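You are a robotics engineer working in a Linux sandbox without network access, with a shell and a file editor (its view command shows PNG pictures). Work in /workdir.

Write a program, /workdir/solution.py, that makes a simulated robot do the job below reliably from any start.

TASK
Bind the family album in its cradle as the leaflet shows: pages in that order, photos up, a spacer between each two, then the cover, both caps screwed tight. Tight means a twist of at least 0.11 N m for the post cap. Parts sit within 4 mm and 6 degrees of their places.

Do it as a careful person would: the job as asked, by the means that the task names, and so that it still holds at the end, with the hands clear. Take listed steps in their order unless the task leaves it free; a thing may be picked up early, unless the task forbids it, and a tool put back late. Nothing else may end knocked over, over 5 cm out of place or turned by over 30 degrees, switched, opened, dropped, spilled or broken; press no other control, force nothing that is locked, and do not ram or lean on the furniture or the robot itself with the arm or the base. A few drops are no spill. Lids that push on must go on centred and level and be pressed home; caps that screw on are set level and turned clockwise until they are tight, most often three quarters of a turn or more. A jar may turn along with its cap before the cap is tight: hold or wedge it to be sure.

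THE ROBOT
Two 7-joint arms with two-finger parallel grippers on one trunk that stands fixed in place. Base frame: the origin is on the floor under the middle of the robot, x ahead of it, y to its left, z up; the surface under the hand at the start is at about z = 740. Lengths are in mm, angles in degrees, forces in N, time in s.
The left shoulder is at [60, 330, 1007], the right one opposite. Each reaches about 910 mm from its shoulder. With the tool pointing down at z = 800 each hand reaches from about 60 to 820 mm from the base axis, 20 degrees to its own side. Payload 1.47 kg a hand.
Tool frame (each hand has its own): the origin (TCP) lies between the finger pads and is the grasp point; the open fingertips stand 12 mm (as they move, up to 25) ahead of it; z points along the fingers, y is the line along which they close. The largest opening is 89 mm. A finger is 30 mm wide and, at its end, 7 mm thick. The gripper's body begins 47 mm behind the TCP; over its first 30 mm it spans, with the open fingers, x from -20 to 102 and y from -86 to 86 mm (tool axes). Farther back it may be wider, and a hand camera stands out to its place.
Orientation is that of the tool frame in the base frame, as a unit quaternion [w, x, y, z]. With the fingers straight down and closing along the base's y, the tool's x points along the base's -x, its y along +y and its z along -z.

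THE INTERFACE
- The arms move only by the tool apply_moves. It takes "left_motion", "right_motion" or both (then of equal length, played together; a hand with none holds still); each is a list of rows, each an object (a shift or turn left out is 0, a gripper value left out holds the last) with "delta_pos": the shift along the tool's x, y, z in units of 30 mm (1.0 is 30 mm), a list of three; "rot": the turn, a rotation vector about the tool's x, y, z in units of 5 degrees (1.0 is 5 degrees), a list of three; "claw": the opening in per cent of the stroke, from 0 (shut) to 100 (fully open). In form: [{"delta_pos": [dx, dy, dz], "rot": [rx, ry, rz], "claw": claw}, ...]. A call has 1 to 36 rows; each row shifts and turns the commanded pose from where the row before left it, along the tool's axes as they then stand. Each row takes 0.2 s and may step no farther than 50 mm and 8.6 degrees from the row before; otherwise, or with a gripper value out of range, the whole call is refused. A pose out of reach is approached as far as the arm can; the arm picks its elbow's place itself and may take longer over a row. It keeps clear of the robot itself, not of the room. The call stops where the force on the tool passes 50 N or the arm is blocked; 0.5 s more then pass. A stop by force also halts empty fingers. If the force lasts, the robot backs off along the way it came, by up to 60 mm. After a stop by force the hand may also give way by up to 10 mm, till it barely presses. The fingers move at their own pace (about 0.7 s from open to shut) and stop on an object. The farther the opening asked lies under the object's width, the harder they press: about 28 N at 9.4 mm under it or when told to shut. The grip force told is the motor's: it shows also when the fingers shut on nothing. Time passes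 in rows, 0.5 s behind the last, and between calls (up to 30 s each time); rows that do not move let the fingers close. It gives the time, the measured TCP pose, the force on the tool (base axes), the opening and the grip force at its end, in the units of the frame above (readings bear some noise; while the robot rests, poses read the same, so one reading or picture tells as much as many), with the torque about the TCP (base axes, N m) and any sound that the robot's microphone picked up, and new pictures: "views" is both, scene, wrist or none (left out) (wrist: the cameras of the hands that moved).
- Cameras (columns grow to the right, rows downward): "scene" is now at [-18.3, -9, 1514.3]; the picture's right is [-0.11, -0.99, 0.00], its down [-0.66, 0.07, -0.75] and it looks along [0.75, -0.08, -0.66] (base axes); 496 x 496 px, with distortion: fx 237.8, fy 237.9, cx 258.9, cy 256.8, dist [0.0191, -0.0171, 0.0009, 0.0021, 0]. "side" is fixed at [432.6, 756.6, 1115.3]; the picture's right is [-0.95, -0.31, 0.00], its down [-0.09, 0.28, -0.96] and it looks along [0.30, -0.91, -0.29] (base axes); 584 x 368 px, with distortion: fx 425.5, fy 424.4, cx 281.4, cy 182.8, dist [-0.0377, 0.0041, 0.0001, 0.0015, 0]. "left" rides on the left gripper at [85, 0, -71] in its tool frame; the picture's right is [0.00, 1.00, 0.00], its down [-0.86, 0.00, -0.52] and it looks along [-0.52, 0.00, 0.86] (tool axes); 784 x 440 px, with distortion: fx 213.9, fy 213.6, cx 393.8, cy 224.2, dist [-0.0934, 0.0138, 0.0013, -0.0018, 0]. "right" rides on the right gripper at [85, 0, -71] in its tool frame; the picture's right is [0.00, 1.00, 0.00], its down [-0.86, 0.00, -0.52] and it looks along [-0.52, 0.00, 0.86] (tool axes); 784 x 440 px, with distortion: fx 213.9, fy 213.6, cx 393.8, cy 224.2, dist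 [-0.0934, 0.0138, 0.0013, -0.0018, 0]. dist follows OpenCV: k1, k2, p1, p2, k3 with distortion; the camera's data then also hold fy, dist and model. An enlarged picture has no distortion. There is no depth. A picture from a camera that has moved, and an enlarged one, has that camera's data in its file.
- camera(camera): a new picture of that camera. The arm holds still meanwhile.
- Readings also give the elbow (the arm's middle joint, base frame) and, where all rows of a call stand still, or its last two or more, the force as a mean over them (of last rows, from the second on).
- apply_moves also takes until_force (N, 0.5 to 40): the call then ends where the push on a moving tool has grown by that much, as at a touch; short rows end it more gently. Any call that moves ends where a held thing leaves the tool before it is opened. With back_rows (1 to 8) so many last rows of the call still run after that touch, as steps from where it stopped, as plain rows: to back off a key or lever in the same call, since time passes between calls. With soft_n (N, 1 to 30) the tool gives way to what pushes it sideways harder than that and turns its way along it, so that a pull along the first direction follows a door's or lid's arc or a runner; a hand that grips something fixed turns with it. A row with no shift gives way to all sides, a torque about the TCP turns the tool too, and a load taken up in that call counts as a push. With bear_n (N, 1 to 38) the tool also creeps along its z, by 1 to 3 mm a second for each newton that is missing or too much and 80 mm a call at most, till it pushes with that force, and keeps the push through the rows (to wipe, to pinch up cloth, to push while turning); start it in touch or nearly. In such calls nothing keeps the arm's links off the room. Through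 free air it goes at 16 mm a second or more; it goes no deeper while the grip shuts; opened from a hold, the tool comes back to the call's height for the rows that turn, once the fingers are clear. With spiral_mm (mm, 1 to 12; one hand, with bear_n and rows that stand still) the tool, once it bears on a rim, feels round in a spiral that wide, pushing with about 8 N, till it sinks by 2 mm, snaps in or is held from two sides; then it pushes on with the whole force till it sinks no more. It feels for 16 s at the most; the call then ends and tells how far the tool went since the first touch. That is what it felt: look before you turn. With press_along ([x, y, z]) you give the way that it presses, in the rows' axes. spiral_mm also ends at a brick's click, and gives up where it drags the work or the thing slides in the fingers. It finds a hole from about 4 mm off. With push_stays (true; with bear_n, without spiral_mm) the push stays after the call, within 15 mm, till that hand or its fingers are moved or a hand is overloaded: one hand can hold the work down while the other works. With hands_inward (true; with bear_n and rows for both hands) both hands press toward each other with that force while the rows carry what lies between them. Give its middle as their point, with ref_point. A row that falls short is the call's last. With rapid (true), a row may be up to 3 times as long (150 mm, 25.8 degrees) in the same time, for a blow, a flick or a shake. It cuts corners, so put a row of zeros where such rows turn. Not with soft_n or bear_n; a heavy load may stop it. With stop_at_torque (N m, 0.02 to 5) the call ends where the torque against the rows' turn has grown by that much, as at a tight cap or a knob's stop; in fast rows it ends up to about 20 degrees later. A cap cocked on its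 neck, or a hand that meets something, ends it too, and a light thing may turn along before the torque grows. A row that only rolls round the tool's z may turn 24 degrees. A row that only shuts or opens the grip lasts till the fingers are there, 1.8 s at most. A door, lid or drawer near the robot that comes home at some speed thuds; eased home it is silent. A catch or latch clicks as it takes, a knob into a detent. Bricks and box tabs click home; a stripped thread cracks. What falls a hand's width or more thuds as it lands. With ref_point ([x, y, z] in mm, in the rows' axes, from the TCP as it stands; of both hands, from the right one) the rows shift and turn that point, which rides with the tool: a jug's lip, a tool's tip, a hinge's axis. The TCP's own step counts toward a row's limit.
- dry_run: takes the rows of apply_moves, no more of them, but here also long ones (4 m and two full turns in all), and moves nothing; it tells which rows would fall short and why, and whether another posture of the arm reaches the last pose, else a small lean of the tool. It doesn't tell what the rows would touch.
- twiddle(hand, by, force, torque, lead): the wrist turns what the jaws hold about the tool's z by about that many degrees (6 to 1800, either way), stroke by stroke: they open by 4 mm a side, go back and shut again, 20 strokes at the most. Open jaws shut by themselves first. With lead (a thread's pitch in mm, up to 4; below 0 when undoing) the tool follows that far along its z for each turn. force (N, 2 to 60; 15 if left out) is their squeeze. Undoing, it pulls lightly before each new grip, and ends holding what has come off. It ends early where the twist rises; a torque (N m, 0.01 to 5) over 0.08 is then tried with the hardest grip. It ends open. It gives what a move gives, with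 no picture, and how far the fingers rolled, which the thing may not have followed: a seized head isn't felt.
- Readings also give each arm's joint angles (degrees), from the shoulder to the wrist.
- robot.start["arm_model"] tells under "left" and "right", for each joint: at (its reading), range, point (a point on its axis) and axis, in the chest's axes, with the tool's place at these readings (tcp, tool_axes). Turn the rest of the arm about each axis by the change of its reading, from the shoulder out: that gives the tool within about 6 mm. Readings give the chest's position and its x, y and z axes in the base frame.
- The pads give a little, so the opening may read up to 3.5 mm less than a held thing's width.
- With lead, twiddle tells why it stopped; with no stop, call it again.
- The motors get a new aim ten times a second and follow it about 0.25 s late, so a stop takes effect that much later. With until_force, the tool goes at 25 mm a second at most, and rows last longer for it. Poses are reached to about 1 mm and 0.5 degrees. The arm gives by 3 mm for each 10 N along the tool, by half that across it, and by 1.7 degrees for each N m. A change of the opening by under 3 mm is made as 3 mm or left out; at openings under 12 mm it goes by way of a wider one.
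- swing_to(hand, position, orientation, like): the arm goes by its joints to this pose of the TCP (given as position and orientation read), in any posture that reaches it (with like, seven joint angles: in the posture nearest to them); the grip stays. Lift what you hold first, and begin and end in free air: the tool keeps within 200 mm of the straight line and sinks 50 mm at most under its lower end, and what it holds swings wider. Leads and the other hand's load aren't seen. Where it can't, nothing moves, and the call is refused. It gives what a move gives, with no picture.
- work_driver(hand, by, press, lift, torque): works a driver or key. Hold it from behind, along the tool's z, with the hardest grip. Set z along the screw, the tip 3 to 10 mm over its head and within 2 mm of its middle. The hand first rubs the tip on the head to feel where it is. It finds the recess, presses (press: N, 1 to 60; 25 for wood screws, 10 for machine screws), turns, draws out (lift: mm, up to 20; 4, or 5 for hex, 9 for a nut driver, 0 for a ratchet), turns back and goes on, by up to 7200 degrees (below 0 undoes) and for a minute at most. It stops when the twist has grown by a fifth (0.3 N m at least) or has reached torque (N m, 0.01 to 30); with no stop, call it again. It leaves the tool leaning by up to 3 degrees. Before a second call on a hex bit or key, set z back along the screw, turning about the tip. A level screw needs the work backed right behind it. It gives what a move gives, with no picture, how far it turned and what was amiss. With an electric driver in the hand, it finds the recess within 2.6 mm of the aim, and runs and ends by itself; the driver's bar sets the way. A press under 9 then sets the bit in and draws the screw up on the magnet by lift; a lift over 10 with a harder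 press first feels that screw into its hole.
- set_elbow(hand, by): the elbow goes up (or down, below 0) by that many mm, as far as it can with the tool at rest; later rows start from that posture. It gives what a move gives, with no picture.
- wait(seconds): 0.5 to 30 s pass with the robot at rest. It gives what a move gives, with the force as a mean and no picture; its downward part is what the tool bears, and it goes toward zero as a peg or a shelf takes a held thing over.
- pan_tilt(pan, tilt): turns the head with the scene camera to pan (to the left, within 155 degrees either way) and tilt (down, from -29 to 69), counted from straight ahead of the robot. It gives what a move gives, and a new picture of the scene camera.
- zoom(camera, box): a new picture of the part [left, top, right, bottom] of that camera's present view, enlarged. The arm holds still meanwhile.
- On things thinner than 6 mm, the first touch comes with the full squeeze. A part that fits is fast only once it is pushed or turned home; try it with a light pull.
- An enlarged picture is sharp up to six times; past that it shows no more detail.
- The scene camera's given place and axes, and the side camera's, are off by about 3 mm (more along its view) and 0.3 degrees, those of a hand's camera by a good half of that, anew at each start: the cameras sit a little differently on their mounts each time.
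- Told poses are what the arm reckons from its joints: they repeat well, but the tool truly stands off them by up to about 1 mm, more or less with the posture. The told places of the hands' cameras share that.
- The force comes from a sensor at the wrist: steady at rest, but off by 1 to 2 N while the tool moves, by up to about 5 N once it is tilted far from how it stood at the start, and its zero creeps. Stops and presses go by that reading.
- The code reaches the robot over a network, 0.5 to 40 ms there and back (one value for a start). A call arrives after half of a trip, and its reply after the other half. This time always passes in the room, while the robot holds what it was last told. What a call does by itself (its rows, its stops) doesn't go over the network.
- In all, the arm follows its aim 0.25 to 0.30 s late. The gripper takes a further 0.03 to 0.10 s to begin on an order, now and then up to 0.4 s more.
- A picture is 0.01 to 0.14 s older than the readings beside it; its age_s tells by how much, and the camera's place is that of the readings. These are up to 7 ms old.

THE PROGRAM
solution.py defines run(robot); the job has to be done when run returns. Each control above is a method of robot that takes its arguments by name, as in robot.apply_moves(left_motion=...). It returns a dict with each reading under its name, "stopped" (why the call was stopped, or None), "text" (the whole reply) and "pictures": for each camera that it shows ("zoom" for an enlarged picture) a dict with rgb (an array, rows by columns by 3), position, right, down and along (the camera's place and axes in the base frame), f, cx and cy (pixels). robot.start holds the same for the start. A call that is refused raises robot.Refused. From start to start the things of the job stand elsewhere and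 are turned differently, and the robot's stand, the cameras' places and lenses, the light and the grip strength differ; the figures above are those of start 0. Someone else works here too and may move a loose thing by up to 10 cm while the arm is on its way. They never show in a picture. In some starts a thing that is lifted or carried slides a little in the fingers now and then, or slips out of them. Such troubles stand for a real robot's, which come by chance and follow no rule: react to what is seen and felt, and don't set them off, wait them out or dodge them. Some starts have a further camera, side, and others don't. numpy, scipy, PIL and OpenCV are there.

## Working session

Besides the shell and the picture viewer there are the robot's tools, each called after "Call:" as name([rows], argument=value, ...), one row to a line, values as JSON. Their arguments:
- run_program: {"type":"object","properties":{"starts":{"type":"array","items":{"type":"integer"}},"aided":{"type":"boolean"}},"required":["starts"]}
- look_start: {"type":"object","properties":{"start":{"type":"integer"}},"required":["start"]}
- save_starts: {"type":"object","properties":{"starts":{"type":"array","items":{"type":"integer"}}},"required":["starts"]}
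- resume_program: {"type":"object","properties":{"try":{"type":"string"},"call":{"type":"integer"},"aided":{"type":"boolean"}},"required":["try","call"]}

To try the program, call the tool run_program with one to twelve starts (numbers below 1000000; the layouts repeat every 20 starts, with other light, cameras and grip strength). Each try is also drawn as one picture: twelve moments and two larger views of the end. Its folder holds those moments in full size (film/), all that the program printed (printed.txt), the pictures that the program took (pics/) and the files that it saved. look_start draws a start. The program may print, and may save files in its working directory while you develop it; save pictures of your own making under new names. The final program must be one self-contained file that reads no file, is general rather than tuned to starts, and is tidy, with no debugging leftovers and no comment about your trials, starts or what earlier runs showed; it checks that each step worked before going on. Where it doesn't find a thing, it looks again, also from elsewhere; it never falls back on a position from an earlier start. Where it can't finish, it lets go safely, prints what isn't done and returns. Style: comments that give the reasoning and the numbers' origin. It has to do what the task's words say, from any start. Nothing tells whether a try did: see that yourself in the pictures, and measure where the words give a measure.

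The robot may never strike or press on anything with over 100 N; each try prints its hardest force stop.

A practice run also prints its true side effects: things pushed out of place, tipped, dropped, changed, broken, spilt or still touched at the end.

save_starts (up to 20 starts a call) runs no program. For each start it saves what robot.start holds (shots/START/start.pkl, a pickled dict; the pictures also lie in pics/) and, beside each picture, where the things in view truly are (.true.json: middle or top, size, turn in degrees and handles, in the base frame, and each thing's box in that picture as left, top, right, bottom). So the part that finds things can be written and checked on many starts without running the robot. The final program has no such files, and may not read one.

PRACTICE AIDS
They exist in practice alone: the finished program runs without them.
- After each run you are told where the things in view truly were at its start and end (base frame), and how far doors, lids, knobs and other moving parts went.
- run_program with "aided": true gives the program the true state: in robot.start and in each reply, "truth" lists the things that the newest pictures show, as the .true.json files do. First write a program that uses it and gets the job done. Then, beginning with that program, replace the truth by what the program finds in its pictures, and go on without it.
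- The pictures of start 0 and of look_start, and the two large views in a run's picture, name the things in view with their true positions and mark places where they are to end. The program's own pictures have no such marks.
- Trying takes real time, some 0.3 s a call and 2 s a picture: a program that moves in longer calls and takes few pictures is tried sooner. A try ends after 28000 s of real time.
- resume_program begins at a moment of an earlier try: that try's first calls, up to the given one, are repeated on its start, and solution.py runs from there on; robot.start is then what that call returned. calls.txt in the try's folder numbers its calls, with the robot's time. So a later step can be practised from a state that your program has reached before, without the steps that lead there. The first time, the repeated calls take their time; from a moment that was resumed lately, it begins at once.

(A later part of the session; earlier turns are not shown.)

```bash
cd /workdir; cat src/c_see.py
```

```text
# ---------------------------------------------------------------- outlines in pictures

class Outline:
    """Points on the rim of a flat face (z = 0), their outward directions, and the
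    thickness of what lies under the face.  `shade` weighs brightness against colour:
    it is low for things whose glints and lit walls would draw false rims."""

    def __init__(self, *parts, thickness=0.0, shade=1.0):
        self.rim, self.out = (np.vstack(column) for column in zip(*parts))
        self.thickness, self.shade = thickness, shade

    def silhouette(self, view, pose):
        """Where a wall faces the camera, its foot stands out instead of the rim."""
        eye = pose.inverse() @ view.pose.p
        facing = ((eye - self.rim) * self.out).sum(1) > 0
        return self.rim - self.thickness * np.outer(facing == (eye[2] > 0), Z)


def edge(start, end, count):
    """A straight rim with the inside on its left."""
    start, end = np.array([*start, 0.0]), np.array([*end, 0.0])
    share = (np.arange(count)[:, None] + 0.5) / count
    return start + share * (end - start), np.tile(np.cross(unit(end - start), Z), (count, 1))


def box(x, y, counts):
    corners = [(-x, -y), (x, -y), (x, y), (-x, y), (-x, -y)]
    return [edge(corners[i], corners[i + 1], counts[i % 2]) for i in range(4)]


def ring(x, y, radius, count):
    """A round rim; a radius below zero makes it a hole's."""
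    out = np.array([level(a) for a in np.arange(count) * 360 / count])
    return np.array([x, y, 0]) + radius * out, out


def spread(most, step):
    count = np.ceil(most / step)
    return np.arange(-count, count + 1) * step


def scan(view, outline, pose, reach, step, turns=(0,), tint=None, plane=np.eye(3), count=1, apart=20):
    """Try an outline at all shifts and turns within a plane.  Gives the best (score, pose)
    pairs; the score, 0 to 1, is the contrast across the rim where the inside has the tint."""
    scale = view.scale(pose.p)
    image = cv2.GaussianBlur(view.tones, (0, 0), max(0.6, 0.3 * step * scale))
    likeness = np.ones(image.shape[:2]) if tint is None else tint(image)
    image = np.dstack([image, likeness]).astype(np.float32)
    lens = np.array([[view.f[0], 0, view.centre[0]], [0, view.f[1], view.centre[1]], [0, 0, 1]])
    half = np.ceil(np.ones(2) * reach / step).astype(int)
    first = -step * plane[:, :2] @ half
    weights = np.array([[outline.shade ** 2, 1.0, 1, 0]])

    def seen(point):
        """The picture at this point of the outline, for every shift."""
        grid = np.column_stack([step * plane[:, :2], point + first - view.pose.p])
        return cv2.warpPerspective(image, lens @ view.pose.R.T @ grid, tuple(2 * half + 1),
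                                   flags=cv2.INTER_LINEAR | cv2.WARP_INVERSE_MAP,
                                   borderMode=cv2.BORDER_REPLICATE)

    scores = np.zeros((len(turns), *(2 * half[::-1] + 1)), np.float32)
    for score, angle in zip(scores, turns):
        turned = pose.turned(plane[:, 2], angle)
        rim, out = turned @ outline.silhouette(view, turned), outline.out @ turned.R.T
        across = unit(np.cross(rim - view.pose.p, np.cross(turned.R[:, 2], out)))
        across *= np.sign((across * out).sum(1, keepdims=True)) * max(step, 1.5 / scale)
        for inner, outer in zip(rim - across, rim + across):
            inside = seen(inner)
            contrast = cv2.transform((inside - seen(outer)) ** 2, weights)
            score += inside[..., 3] * contrast / (contrast + 0.04) / len(rim)
    best, found = scores.max(0), []
    rows, columns = np.indices(best.shape)
    for _ in range(count):
        row, column = np.unravel_index(np.argmax(best), best.shape)
        turned = pose.turned(plane[:, 2], turns[np.argmax(scores[:, row, column])])
        found.append((float(best[row, column]),
                      turned.shifted(first + step * plane[:, :2] @ [column, row])))
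        best[np.hypot(rows - row, columns - column) * step < apart] = 0
    return found


def refine(view, outline, pose, slack, band, tint=None):
    """Pull an outline onto the edges that lie within `band` mm of it.  `slack` tells how
    far it may go along and about its own axes (mm, degrees; 0 fixes).  Gives the pose
    and the share of the rim that has an edge."""
    image = cv2.GaussianBlur(view.tones, (0, 0), 0.8)
    scale = view.scale(pose.p)
    slack, amount = np.array(slack, float), np.zeros(6)

    def placed(amount):
        x = amount * slack
        return pose @ Pose(x[:3], Rotation.from_rotvec(x[3:], degrees=True).as_matrix())

    for window in np.geomspace(max(band * scale, 2), 1.5, 8):
        now = placed(amount)
        rim = outline.silhouette(view, now)
        pixels = view.project(now @ rim)
        along, out = (view.project(now @ (rim + 0.1 * way)) - pixels
                      for way in (np.cross(Z, outline.out), outline.out))
        normal = unit(along[:, ::-1] * [1, -1])
        normal *= np.sign((normal * out).sum(1, keepdims=True))
        offsets = np.arange(-2 * window - 3, 2 * window + 3, 0.25)
        line = (pixels[:, None] + offsets[:, None] * normal[:, None]).astype(np.float32)
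        profile = cv2.remap(image, line, None, cv2.INTER_CUBIC, borderMode=cv2.BORDER_REPLICATE)
        slope = np.linalg.norm((profile[:, 12:-8] - profile[:, 8:-12]) * [outline.shade, 1, 1], axis=2)
        offsets = offsets[10:-10]
        peak = (slope >= np.roll(slope, 1, 1)) & (slope >= np.roll(slope, -1, 1))
        peak[:, [0, -1]] = False
        # Faint edges count little; so do far ones, and those with another colour inside.
        merit = peak * slope / (slope + 0.03) * np.exp(-0.5 * (offsets / window) ** 2)
        likeness = 1 if tint is None else 0.2 + 0.8 * tint(profile[:, :-20])
        best = np.argmax(merit * likeness, axis=1)
        miss, weight = offsets[best], (merit * likeness).max(1) ** 2
        moves = np.column_stack([
            ((view.project(placed(amount + 1e-3 * e) @ rim) - pixels) * normal).sum(1) / 1e-3
            for e in np.eye(6)])
        amount += np.linalg.solve(moves.T @ (weight[:, None] * moves) + np.eye(6),
                                  moves.T @ (weight * miss) - amount)
    return placed(amount), float((merit.max(1) > 0.3).mean())
```

```bash
cd /workdir; cat src/d_things.py
```

```text
# ---------------------------------------------------------------- the things

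# Heights: the table's is given; the others are measured up from it on the parts.
TABLE = 740.0
BACK_TOP = TABLE + 48
POST_TIP = TABLE + 75
SHOULDER = POST_TIP - 7      # the 5 mm thread ends on the 6 mm shaft
RACK_TOP = TABLE + 190
FENCE_TOP = TABLE + 50
RAIL_TOP = TABLE + 15
TRAY_FLOOR = TABLE + 5
PAGE, COVER, SPACER, CAP_HEIGHT = 2.0, 3.0, 3.0, 11.0   # thicknesses
SPACER_WIDTH, CAP_WIDTH = 22.0, 20.0
RAILS = np.array([-5.0, 50])                            # across the tray, from its middle
PAIR = np.array([[-40.0, 0, 0], [40, 0, 0]])            # posts, and holes, about their middle

# A sheet's frame: origin in the middle of the photo side, x from the holes to the free
# end, z out of the photos.  Its holes' frame has x along them, like the posts' frame.
SHEET_CORNERS = np.array([[x, y, 0.0] for x in (-90, 90) for y in (-65, 65)])
SHEET_HOLES = Pose([-78, 0, 0], axes(Y, Z))


def sheet_end(depth, count):
    """The free end of a sheet, with so much of both sides."""
    return Outline(edge((90 - depth, -65), (90, -65), count), edge((90, -65), (90, 65), 12),
                   edge((90, 65), (90 - depth, 65), count), thickness=PAGE, shade=0.6)


def holes(count):
    return [ring(x, 0, -4, count) for x in PAIR[:, 0]]


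SHEET = Outline(*box(90, 65, (14, 10)), thickness=PAGE)
HOLES = Outline(*holes(16), thickness=PAGE)
BOUND_END = Outline(*holes(16), edge((65, -30), (65, 12), 6), edge((65, 12), (-65, 12), 12),
                    edge((-65, 12), (-65, -30), 6), thickness=PAGE)
STRIP = Outline(*box(65, 11, (8, 3)), thickness=SPACER)
HOLED_STRIP = Outline(*box(65, 11, (16, 8)), *holes(16), thickness=SPACER)
CAP = Outline(ring(0, 0, CAP_WIDTH / 2, 32), thickness=CAP_HEIGHT - 1)
CAP_FACE = Outline(ring(0, 0, CAP_WIDTH / 2 - 0.9, 32))   # inside the chamfer
BORE = Outline(ring(0, 0, -2.6, 16))
CAP_SIDE = Outline(*box(CAP_HEIGHT / 2, CAP_WIDTH / 2, (5, 10)))   # lying with its axis along x
TRAY = Outline(*box(100, 100, (8, 8)), thickness=15)
LEAFLET = Outline(*box(210, 148.5, (8, 6)))   # an A3 board
FENCE = Outline(edge((74.4, -100), (74.4, 21.4), 8), edge((74.4, 21.4), (-74.4, 21.4), 12),
                edge((-74.4, 21.4), (-74.4, -100), 8))   # the cradle's, about the posts' right place
ENDPAPER = Outline(*box(60.5, 75.6, (8, 10)))   # on the album's back; its middle is 88.4 from the posts


def tinted(colour, brightness, ratios):
    """How like a colour each pixel is, given how far brightness and ratios may stray."""
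    spread = np.array([brightness, ratios, ratios])
    return lambda image: 1 / (1 + (((image - colour) / spread) ** 2).sum(-1) ** 2)


WHITE = tinted((5.45, 0.05, 0.14), 0.8, 0.22)
GREY = tinted((4.9, 0.11, 0.1), 0.55, 0.2)
WOOD = tinted((5.3, 0.17, 0.33), 0.6, 0.22)
BRASS = tinted((4.9, 0.3, 0.95), 2.0, 0.42)


def pale_wood(image):
    """Strong light washes the wood out to white."""
    return np.maximum(WOOD(image), WHITE(image))


def colour_at(view, points):
    pixels = view.project(points).astype(np.float32)[None]
    return np.median(cv2.remap(view.tones, pixels, None, cv2.INTER_LINEAR)[0], axis=0)


def sheet_colour(view, pose):
    """The colour of the margin at the free end, which no photo covers."""
    return colour_at(view, pose @ [[86, y, 0] for y in range(-56, 57, 8)])


def colour_gaps(wanted, seen):
    """Squared differences of all pairs of colours; brightness counts half."""
    return (((np.array(wanted)[:, None] - np.array(seen)) * [0.5, 1, 1]) ** 2).sum(-1)


def brass_only(view, point, size):
    """The view with small brass things white and all else black.  Brass is yellower
    than any page, or else glints; both count from the surroundings' median colour."""
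    around = tones(cv2.medianBlur(view.rgb, min(2 * int(size * view.scale(point) / 2) + 1, 201)))
    lead = view.tones - around
    yellow = lead[..., 2] / np.maximum(0.9 - around[..., 2], 0.3)
    glint = lead[..., 0] / np.clip(5.5 - around[..., 0], 0.25, 0.7)
    share = np.clip((np.maximum(yellow, 0) + np.maximum(glint, 0) - 0.2) / 0.6, 0, 1)
    bare = copy.copy(view)
    bare.tones = share[..., None] * np.float32([0.5, 0, 0])
    return bare


def post_outline(view, spine, posts, lowest):
    """The posts' silhouette, drawn in the plane of their tips: each slice of a post is
    a disc there, shifted toward the camera's foot."""
    eye = spine.inverse() @ view.pose.p
    slices = [(0, 1.7), (0.9, 2.65)] + [(d, 2.65 if d < 7 else 3) for d in np.arange(2, lowest, 0.5)]
    parts = []
    for post in posts:
        toward = unit((eye - post) * [1, 1, 0])
        discs = [((eye + (post - depth * Z - eye) * eye[2] / (eye[2] + depth)) * [1, 1, 0],
                  radius * eye[2] / (eye[2] + depth)) for depth, radius in slices]
        centres, radii = (np.array(column) for column in zip(*discs))
        out = np.array([turn(Z, a) @ -toward for a in np.linspace(-80, 80, 11)])
        outermost = np.argmax(out @ centres.T + radii, axis=1)
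        parts.append((centres[outermost] + radii[outermost, None] * out, out))
        for side in (np.cross(Z, toward), np.cross(toward, Z)):
            down = np.linspace(2, len(slices) - 1, 4).astype(int)
            parts.append((centres[down] + radii[down, None] * side, np.tile(side, (4, 1))))
    return Outline(*parts)


def standing(x, y, lean=3):
    """A sheet in the rack, holes down, facing the robot and leaning back."""
    return Pose([x, y, RACK_TOP - 90], turn(Y, lean) @ axes(Z, -X))


def read_leaflet(view, pose):
    """The colours of the pages in the order of the steps, then the cover's.

    The steps fill a grid of panels, 101.5 by 86 mm; 2, 4, 6 and 8 each show a page.
    Its bare margin beside the holes runs from (-70, 85) to (-79, 64) in panel 2."""
    margin = np.linspace([-70, 85, 0], [-79, 64, 0], 9)
    margin = np.vstack([margin + dx * X for dx in (-2, 0, 2)])
    pages = [margin + [203 * column, -86 * row, 0] for row in (0, 1) for column in (0, 1)]
    cover = np.linspace([125, -85, 0], [175, -85, 0], 9)   # in the last panel, from above
    return [colour_at(view, pose @ points) for points in pages + [cover]]


def find_posts(view, guess, reach, stack_top, posts=PAIR):
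    """The posts' frame (at their tips, x from the near to the far one), or None.
    A single post tells neither the turn nor the depth."""
    view, visible = brass_only(view, guess.p, 18), min(POST_TIP - stack_top, 12)
    both = len(posts) - 1
    for reach, step, turns in ((reach, 1.2, both * reach / 3), (2, 0.5, both * 1.5)):
        score, guess = scan(view, post_outline(view, guess, posts, visible), guess, reach, step,
                            spread(turns, step), lambda image: 2 * image[..., 0])[0]
    pose, share = refine(view, post_outline(view, guess, posts, visible), guess,
                         (2, 2, 2 * both, 0, 0, 2 * both), 0.8)
    DBG(score, share, pose)
    return pose if score > 0.28 and share > 0.6 else None


def locate(view, outline, guess, reach, turns, step, slack, tint=None, plane=np.eye(3), least=0.5):
    """The pose of a thing within `reach` mm and `turns` degrees of a guess, or None."""
    size = np.linalg.norm(outline.rim, axis=1).max()
    score, pose = scan(view, outline, guess, reach, step, spread(turns, np.degrees(step / size)),
                       tint, plane)[0]
    pose, share = refine(view, outline, pose, slack, 1.5 * step, tint)
    DBG(_sys._getframe(1).f_code.co_name, score, share, pose, 'moved', guess.inverse() @ pose)
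    return pose if score > least and share > 0.6 else None
```

```bash
cd /workdir; cat src/e_holds.py src/f_job.py
```

```text
# ---------------------------------------------------------------- holds

LAY_TILT = 9   # free end up, so that the lower finger (12.5 thick) clears the stack

# The left hand holds a sheet by its near edge, on the bare part beside the small photo.
# Its tip lies deep enough for the sheet to balance on that finger and on its bound end.
SIDE_GRIP = Pose([45, -31, 0], turn(Z, -12) @ axes(-X, Y)).backed(TIP)
CARRY_HEIGHT = RACK_TOP + 35   # clears the other sheets even if this one slides a little
HANDOVER = Pose([520, -40, TABLE + 295], axes(Z, Y))   # upright between the arms, holes down


def top_grip(slant):
    """The right hand's hold on a sheet's free end: 22 mm deep, beside the photos."""
    return Pose([68 + slant ** 2 / 125, -25, 0], turn(Z, -slant) @ axes(Y, -X)).backed(TIP)


def lifted(tool, grip, z, way=Z):
    """The tool pose moved till the held sheet's lowest corner is at this height."""
    lowest = (tool @ grip.inverse() @ SHEET_CORNERS)[:, 2].min()
    return tool.shifted((z - lowest) / way[2] * way)


def plan_draw(hand, sheet):
    """How to draw a sheet: the hold, and the tool's poses at the grip, out of the slot
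    and over the rack.  The sheet is first stood nearly upright, so that it would fall
    back into its slot.  Where the arm is too short to lift it straight up, the hold
    slants, the sheet is tipped forward, and it turns in its plane as it rises."""
    lean = np.degrees(np.arcsin(sheet.R[2, 2]))
    plans = []
    for tip, slant in itertools.product((0, 1.5, 3, 4), (0, 12, -12, 25, -25)):
        grip = top_grip(slant)
        tipped = sheet.turned(sheet.R[:, 1], min(2 - tip - lean, 0), sheet @ [-90, 0, 0])
        up, across, normal = tipped.R.T
        hold = tipped @ grip
        for lift, swing, shift in itertools.product(
                (45, 34), (0, 30, -30, 60, -60, 80, -80), (0, 50, -50, 100, -100)):
            free = hold.shifted(lift * up)   # the slots are 26 deep
            out = lifted(free.turned(normal, -swing).shifted(shift * across), grip, CARRY_HEIGHT, up)
            path = [free.toward(out, share) for share in np.linspace(0, 1, 7)]
            dips = any(lifted(pose, grip, TABLE + 7 + lift).p[2] > pose.p[2] for pose in path)
            if dips or abs(slant + swing) > 95:
                continue
            strain = max(hand.stretch(pose) for pose in path + [hold, HANDOVER @ grip]) - EASY_STRETCH + 8
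            cost = (3 * max(strain, 0) + tip ** 2 + abs(slant) / 3 + abs(swing) / 8
                    + abs(shift) / 25 - lift / 2)
            plans.append((cost, grip, hold, free, out))
    return min(plans, key=lambda plan: plan[0])[1:]


def overhead(hand, point, height):
    """The tool pose from which its camera looks straight down on a point."""
    R = downward(hand.azimuth(point), 31)
    return Pose(point + height * Z - R @ LENS, R)


def pinch(point, camera_heading, lean, ahead=0):
    """Fingers down with their lowest corner at the point's height, and the middle of
    their 32 mm wide ends `ahead` of it."""
    middle = point + ahead * level(camera_heading) + 15 * abs(np.sin(np.radians(lean))) * Z
    return Pose(middle, downward(camera_heading, lean)).backed(TIP)


def rods(pose, radius, *lines):
    """Obstacles for the fingers: level lines (x, y, x, y in a pose's frame), so thick."""
    return [(*(pose @ [[x0, y0, 0], [x1, y1, 0]])[:, :2], radius) for x0, y0, x1, y1 in lines]


def room(tool, width, held, obstacles):
    """How far the fingers' ends (32 by 7) stay from obstacles as they shut on a part."""
    ends = (tool @ [[x, side * y, TIP] for x in range(-16, 17, 4) for side in (-1, 1)
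                    for y in np.linspace(held / 2, width / 2 + 7, 5)])[:, :2]
    gaps = []
    for a, b, radius in obstacles:
        share = np.clip((ends - a) @ (b - a) / ((b - a) @ (b - a) + 1e-6), 0, 1)
        gaps.append(np.linalg.norm(ends - a - np.outer(share, b - a), axis=1).min() - radius)
    return min(gaps)


def upright(pose, z):
    return Pose([*pose.p[:2], z], turn(Z, heading(pose.R[:, 0])))


class Sheet:
    """A page or the cover."""

    def __init__(self, name, colour, thickness):
        self.name, self.colour, self.thickness = name, colour, thickness
        self.shades = [tinted(colour, 0.8, 0.27),
                       tinted([min(colour[0] + 0.4, 5.5), *(0.4 * colour[1:])], 0.5, 0.2)]
        self.pose = None   # in the rack

    def tint(self, image):
        """Its colour on the leaflet, or that colour washed out by strong light."""
        return np.maximum(*(shade(image) for shade in self.shades))


# ---------------------------------------------------------------- the job

class Job:
    def __init__(self, robot):
        self.cell = Cell(robot)
        self.left, self.right = self.cell.left, self.cell.right
        self.sheets = []          # those still to come
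        self.top = None           # the last one laid
        self.stack_top = BACK_TOP
        self.spine = None         # the posts' frame, as last seen
        self.tray = None
        self.vacant = None        # a place on its rails from which a spacer was taken
        self.capped = []          # the posts that bear a tight cap
        self.again = 0            # how often the present step has gone wrong
        self.let_go = False       # whether its part has been left on the posts

    # ------------------------------------------------------------ trouble

    def attempt(self, name, step):
        """Do a step, afresh after each trouble; tells whether it is done."""
        self.let_go = False
        for self.again in range(8):
            try:
                step()
                return True
            except (Trouble, ValueError, cv2.error) as why:
                print(f"{name}: {why}")
                DBG('TROUBLE', name, why)
            self.clear(keep_sheet=True)
        return False

    def clear(self, keep_sheet=False):
        """Put back what the hands hold, and take them out of the way.  A sheet that has
        got as far as the handover is kept as long as there is hope."""
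        for hand in sorted((self.left, self.right), key=lambda hand: hand.holds):
            try:
                if keep_sheet and hand.holds and (self.sheet_offered or self.sheet_passed):
                    continue
                if hand.holds:
                    hand.put_back()
                if not self.parked(hand):
                    hand.load = None
                    hand.grip(hand.width + 8)
                    hand.move(hand.aim.backed(70), speed=80)
            except Trouble as why:
                print(why)
            try:
                self.park(hand)
            except Trouble as why:
                print(why)

    @property
    def sheet_offered(self):
        return self.right.holds and (self.right.pose @ self.right.load).gap(HANDOVER)[0] < 15

    @property
    def sheet_passed(self):
        return self.left.holds and self.left.width < 10

    def check_hold(self, hand, width, name):
        # The pads give, so the opening may read less than a thick thing's width.
        if not max(width / 2, width - 4) < hand.width < width + 4:
            raise Trouble(f"{name} is not in the {hand.name} hand")

    # ------------------------------------------------------------ finding

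    def parked(self, hand):
        return hand.aim.gap(hand.rest)[0] < 5

    def park(self, hand):
        if not self.parked(hand):
            hand.rise(TABLE + 320 + 60 * hand.holds)
            hand.swing(hand.rest)

    def overviews(self):
        """Pictures of the whole table, each from another place."""
        table = [[400, -520, TABLE], [400, 540, TABLE],
                 [1100, -400, TABLE + 270], [1100, 400, TABLE + 270]]
        self.park(self.right)
        self.park(self.left)
        for aside in (0, 200):
            self.cell.turn_head(np.array([650, aside, TABLE + 60]))
            yield self.cell.look("scene", table, aside)
        for hand in (self.right, self.left):
            if not hand.holds:
                hand.swing(Pose([400, -150 * hand.side, TABLE + 400], downward(0, 55)))
                yield self.cell.look(hand.name, table, 0)
                self.park(hand)

    def seek(self, what, finder):
        for view in self.overviews():
            found = finder(view)
            if found is not None:
                self.park(self.right)
                self.park(self.left)
                return found
        raise Trouble(f"{what} cannot be seen")

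    def see_leaflet(self, view):
        guess = Pose([900, 0, TABLE + 131], turn(Y, 30) @ axes(-Y, -X))   # it leans back by 30 degrees
        score, pose = scan(view, LEAFLET, guess, 320, 8, spread(36, 3), WHITE)[0]
        view = self.cell.look(view.camera, pose @ LEAFLET.rim, 30)
        pose, share = refine(view, LEAFLET, pose, (8, 8, 8, 2, 1, 3), 10)
        DBG(score, share)
        return read_leaflet(view, pose) if score > 0.65 and share > 0.6 else None

    def see_rack(self, view):
        """The clearest sheet gives the rack's line, along which the others stand.  They are
        matched to the leaflet all at once: a cast of the light then cancels out."""
        def tint(image):
            return np.max([sheet.tint(image) for sheet in self.sheets], axis=0)

        outline = sheet_end(28, 4)
        _, first = scan(view, outline, standing(580, -280), 280, 4, spread(40, 4), tint)[0]
        line = turn(Z, heading(first.R[:, 1]) - 90)
        view = self.cell.look(view.camera, [first @ [90, 0, 0] + x * line[:, 0] for x in (-150, 150)], 90)
        found = scan(view, outline, first, (200, 14), 2, spread(4, 2), tint, line, len(self.sheets), 24)
        DBG([round(f[0], 2) for f in found])
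        if found[-1][0] < 0.45:
            return None
        colours = [sheet_colour(view, pose) for _, pose in found]
        gaps = colour_gaps([sheet.colour for sheet in self.sheets], colours)
        for sheet, i in zip(self.sheets, linear_sum_assignment(gaps)[1]):
            sheet.pose, sheet.colour = found[i][1], colours[i]
        return True

    def see_tray(self, view):
        anywhere = Pose([620, 200, RAIL_TOP])
        score, tray = scan(view, TRAY, anywhere, 320, 5, spread(45, 3), pale_wood)[0]
        DBG(score, tray)
        return tray if score > 0.5 else None

    def see_album(self, view, guess, reach, turns, step, least):
        """The posts' frame, from the topmost sheet or else from the endpaper."""
        outline, tint, to_posts = ENDPAPER, WHITE, Pose([0, 88.4, 0])
        if self.top is not None:
            outline, tint, to_posts = SHEET, self.top.tint, SHEET_HOLES
        guess = guess.at_height(self.stack_top) @ to_posts.inverse()
        found = locate(view, outline, guess, reach, turns, step, (5, 5, 0, 0, 0, 4), tint, least=least)
        return None if found is None else (found @ to_posts).at_height(POST_TIP)

    def find_album(self):
        anywhere = Pose([620, 90, 0])
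        self.spine = self.seek("the album", lambda view: self.see_album(view, anywhere, 300, 30, 4, 0.55))

    def view_album(self):
        """Look down on the album with the right hand, and seek it if it is gone."""
        hand = self.right
        self.park(self.left)
        for _ in range(2):
            hand.rise(TABLE + 200)
            hand.move(overhead(hand, self.spine @ [0, -55, -7], 210 + 10 * self.again), width=STROKE)
            view = self.cell.look("right", self.spine @ SHEET_HOLES.inverse() @ SHEET_CORNERS, 45)
            spine = self.see_album(view, self.spine, 20, 4, 2, 0.3)
            if spine is not None:
                self.spine = spine
                return view
            self.find_album()
        raise Trouble("the album cannot be seen from above")

    def see_posts(self, camera, reach, posts=PAIR):
        view = self.cell.look(camera, self.spine @ posts, reach + 8)
        spine = find_posts(view, self.spine.at_height(POST_TIP), reach, self.stack_top, posts)
        if spine is None:
            raise Trouble("the posts are not where they were")
        self.spine = spine

    def calibrate(self, hand):
        """A hand's camera sits up to 4 mm off its told place.  Seen at three rolls of
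        the wrist, the endpaper seems to circle by that error; its height gives the rest."""
        paper = self.spine.at_height(BACK_TOP) @ Pose([0, -88.4, 0])

        def pose(lean, roll=0):
            return Pose(paper.p, downward(hand.azimuth(paper.p), lean) @ turn(Z, roll)).backed(65)

        lean = hand.least_lean(pose)
        hand.move(pose(lean).at_height(TABLE + 280).shifted([-80, 0, 0]), width=STROKE)
        rows, seen = [[0, 0, 10, 0, 0, 0]], [[10 * BACK_TOP]]
        for roll in (0, 75, -75):
            hand.move(pose(lean, roll))
            view = self.cell.look(hand.name, paper @ ENDPAPER.rim, 20)
            found = locate(view, ENDPAPER, paper, 21, 2, 3, (5, 5, 5, 0, 0, 3), WHITE, least=0.4)
            if found is None:
                raise Trouble("the album has moved")
            rows.append(np.hstack([np.eye(3), -hand.pose.R]))
            seen.append(found.p)
        solution, misfit = np.linalg.lstsq(np.vstack(rows), np.concatenate(seen), rcond=None)[:2]
        DBG(solution, misfit)
        if misfit[0] > 4:
            raise Trouble("the album has moved")
        hand.mount_error += solution[3:]
        hand.move(pose(lean))
        self.park(hand)
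        self.spine = upright(Pose(solution[:3], found.R), POST_TIP) @ Pose([0, 88.4, 0])

    def get_ready(self):
        colours = self.seek("the leaflet", self.see_leaflet)
        self.sheets = [Sheet(f"page {i + 1}", colour, PAGE) for i, colour in enumerate(colours[:4])]
        self.sheets.append(Sheet("the cover", colours[4], COVER))
        self.tray = self.seek("the tray", self.see_tray)
        self.find_album()
        self.calibrate(self.left)
        self.calibrate(self.right)

    def check_stack(self, hand, outline, thickness, tint):
        """A sheet or spacer has to lie flat on the stack: only with both posts through
        its holes can it lie that low.  If so, it counts to the stack."""
        guess = self.spine.at_height(self.stack_top + thickness)
        view = self.cell.look(hand.name, guess @ outline.rim, 32)
        found = locate(view, outline, guess, (10, 28), 3, 1, (2, 2, 4, 0, 2, 2), tint, least=0.35)
        if found is None or np.abs((found @ PAIR)[:, 2] - guess.p[2]).max() > 4:
            raise Trouble("it does not lie on the posts")
        self.stack_top += thickness
        self.spine = upright(found, POST_TIP)

    # ------------------------------------------------------------ sheets

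    def add_sheet(self):
        sheet, hand = self.sheets[0], self.right
        if self.let_go:
            hand.move(overhead(hand, self.spine.p, 210 + 15 * self.again), width=STROKE)
        else:
            if self.sheet_passed:
                self.view_album()
                self.park(hand)
                self.left.swing(HANDOVER @ SHEET_HOLES @ self.left.load.inverse())
            else:
                if not self.sheet_offered:
                    self.draw_sheet(sheet)
                self.pass_sheet(sheet)
            self.lay_sheet(sheet)
        self.check_stack(hand, BOUND_END, sheet.thickness, sheet.tint)
        self.top = self.sheets.pop(0)
        hand.rise(TABLE + 300)

    def draw_sheet(self, sheet):
        """Take a sheet out of the rack with the right hand."""
        hand = self.right
        if sheet.pose is None:
            self.seek(sheet.name, self.see_rack)
        grip = plan_draw(hand, sheet.pose)[0]
        # From 35 mm before the sheet the camera sees its face, and so its lean.
        lookout = (sheet.pose @ grip).shifted(75 * Z + 35 * sheet.pose.R[:, 2]).turned(sheet.pose.R[:, 1], -15)
        self.park(self.left)
        self.park(hand)
        hand.swing(lookout.shifted([-50, 0, 50]))
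        hand.move(lookout, width=18)
        view = self.cell.look("right", sheet.pose @ SHEET_CORNERS, 35)
        guess, sheet.pose = sheet.pose, None
        score, guess = scan(view, sheet_end(60, 5), guess, 20, 1.5, spread(4, 1), sheet.tint)[0]
        pose, share = refine(view, sheet_end(130, 12), guess, (1.5, 4, 6, 3, 4, 0), 3)
        gaps = colour_gaps([other.colour for other in self.sheets], [sheet_colour(view, pose)])
        DBG(score, share, pose @ [90, 0, 0], np.degrees(np.arcsin(pose.R[2, 2])), gaps.ravel())
        # Should the rack have been shifted, this would be a neighbour, whose colour fits
        # better by 0.1 or so; the cameras' own differences make up to 0.02.
        if score < 0.35 or share < 0.6 or gaps[0] > gaps.min() + 0.03 * (1 + self.again):
            raise Trouble("it is not where it was seen")
        sheet.pose = pose = pose.shifted((RACK_TOP - (pose @ [90, 0, 0])[2]) * Z)
        pose = pose.backed(sheet.thickness / 2)
        grip, hold, free, out = plan_draw(hand, pose)
        # The sheets lean back, so the gap behind may be the narrower: keep 2 mm forward.
        astride = Pose((pose @ grip).p + 2 * pose.R[:, 2], hold.R)
        hand.move(astride.shifted(34 * pose.R[:, 0]), speed=100)
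        if hand.move(astride, until_force=5):
            raise Trouble("the fingers met something beside it")
        hand.move(hold, speed=30, width=8)
        hand.grip(0)
        self.check_hold(hand, sheet.thickness, "it")
        hand.load, hand.way_back = grip.inverse(), [hold]
        # Draw it in before turning it, which takes reach.
        near = Pose([440, -230, out.p[2]], out.R)
        path = [lifted(near.toward(HANDOVER @ grip, share), grip, CARRY_HEIGHT - 20 * share ** 2)
                for share in np.linspace(0, 1, 11)]
        hand.carry(free, speed=50)
        hand.carry(out, speed=100, spin=30)
        hand.carry(*path)
        self.check_hold(hand, sheet.thickness, "it")

    def pass_sheet(self, sheet):
        """From the right hand to the left, whose camera first sees how it hangs."""
        left, right = self.left, self.right
        guess = right.pose @ right.load
        for back, aside in ((75, 160), (100, 120), (50, 200)):
            left.swing((guess @ SIDE_GRIP).backed(back).shifted(aside * Y))
            view = self.cell.look("left", guess @ SHEET_CORNERS, 40)
            pose = locate(view, SHEET, guess, 36, 20, 3, (5, 5, 1, 0, 0, 4), sheet.tint, guess.R, 0.27)
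            if pose is not None:
                break
        else:
            raise Trouble("it cannot be seen in the right hand")
        take = pose.backed(sheet.thickness / 2) @ SIDE_GRIP
        left.move(take.backed(75), width=30)
        left.move(take, speed=80)
        left.grip(0)
        self.check_hold(left, sheet.thickness, "it")
        left.load, right.load = left.pose.inverse() @ pose @ SHEET_HOLES, None
        # Should all else fail, it can be left lying on top of the posts.
        left.way_back = [self.over_posts(sheet, z) for z in (POST_TIP, TABLE + 250)]
        right.grip(30)
        right.move(right.aim.backed(40), right.aim.backed(40).shifted([-40, -170, -30]))

    def over_posts(self, sheet, z, aside=0):
        """The left hand's pose with the sheet's underside this high at the holes."""
        place = self.spine.at_height(z + sheet.thickness) @ Pose([0, aside, 0], turn(X, -LAY_TILT))
        return place @ self.left.load.inverse()

    def see_holes(self, sheet):
        """How the sheet lies in the left hand; the wider search is for one that has slid."""
        guess = self.left.pose @ self.left.load
        for reach, turns in ((8, 4), (45, 20)):
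            view = self.cell.look("right", guess @ PAIR, reach + 22)
            found = locate(view, BOUND_END, guess, reach, turns, 1.5, (3, 3, 3, 0, 0, 3),
                           sheet.tint, guess.R, 0.3)
            if found is not None:
                found, share = refine(view, HOLES, found, (1, 1, 2, 0, 0, 1), 1)
                DBG(share, guess.inverse() @ found)
                if share > 0.7:
                    self.left.load = self.left.pose.inverse() @ found
                    return
        raise Trouble("its holes cannot be seen")

    def line_up(self, place, see):
        """Bring the holes of what the left hand holds over the posts, look and correct.
        Holes of 8 mm take the posts' 3.4 mm tips from 2.3 mm off."""
        hand = self.left
        for _ in range(4):
            hand.move(place(POST_TIP + 11), place(POST_TIP + 4.5), speed=60)
            see()
            off = np.abs(hand.pose @ hand.load @ PAIR - self.spine @ PAIR)[:, :2].max()
            DBG(off)
            if off < 0.85:
                break
        if off > 1.5:
            raise Trouble("it does not stay over the posts")

    def lay_sheet(self, sheet):
        left, right = self.left, self.right
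        beside = self.over_posts(sheet, POST_TIP + 25, -38)
        left.move(beside.at_height(TABLE + 270))
        left.move(beside)
        lookout = overhead(right, self.spine @ [0, -5, 0], 210)
        right.move(lookout.shifted(60 * Z), lookout, width=STROKE)
        self.see_posts("right", 15)
        left.move(self.over_posts(sheet, POST_TIP + 16), speed=80)
        self.see_holes(sheet)
        self.line_up(lambda z: self.over_posts(sheet, z), lambda: self.see_holes(sheet))
        free = left.read("ft_torque")
        left.move(self.over_posts(sheet, max(self.stack_top + 3.5, BACK_TOP + 9)), speed=15)
        DBG(left.read("ft_torque") - free)
        # Caught on a post's tip, the sheet twists the hand with some 0.4 N m.
        if (left.read("ft_torque") - free) @ self.spine.R[:, 0] > 0.25:
            raise Trouble("it does not go over the posts")
        bound, left.load, self.let_go = left.pose @ left.load, None, True
        left.grip(sheet.thickness + 5)
        # Slide out under the free end: drawn back, the finger would let the sheet tip off a post.
        out = left.aim.shifted(-76 * bound.R[:, 1]).turned(bound.R[:, 0], 2, bound.p)
        left.move(out, speed=100)
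        left.move(out.backed(70), out.backed(70).shifted([0, 60, 120]))

    def square_up(self):
        """The finger drags the loose album a little with each sheet: push it home again."""
        hand = self.right
        for _ in range(4):
            view = self.view_album()
            guess = self.spine.at_height(FENCE_TOP) @ Pose([0, 15, 0])
            home = locate(view, FENCE, guess, (6, 22), 3, 2, (3, 3, 0, 0, 0, 3), pale_wood, least=0.35)
            if home is None:
                raise Trouble("the cradle cannot be seen")
            creep = (home.inverse() @ self.spine.p)[1]
            DBG(home.inverse() @ self.spine)
            if creep > -1.5:
                return

            def behind(y):
                """The fingers' sides (16 from their middle) at the free end of sheets at y."""
                return pinch(home @ [0, y - 168 - 16, -1], heading(home.R[:, 1]), 0)

            hand.move(behind(creep - 8).shifted(35 * Z), width=70)
            if hand.move(behind(creep - 8), until_force=4):
                raise Trouble("the fingers met something beside the album")
            hand.move(behind(0.5), speed=10, until_force=3)
            hand.move(behind(-8), behind(-8).shifted(40 * Z), speed=80)
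        raise Trouble("the album does not go home in its cradle")
```

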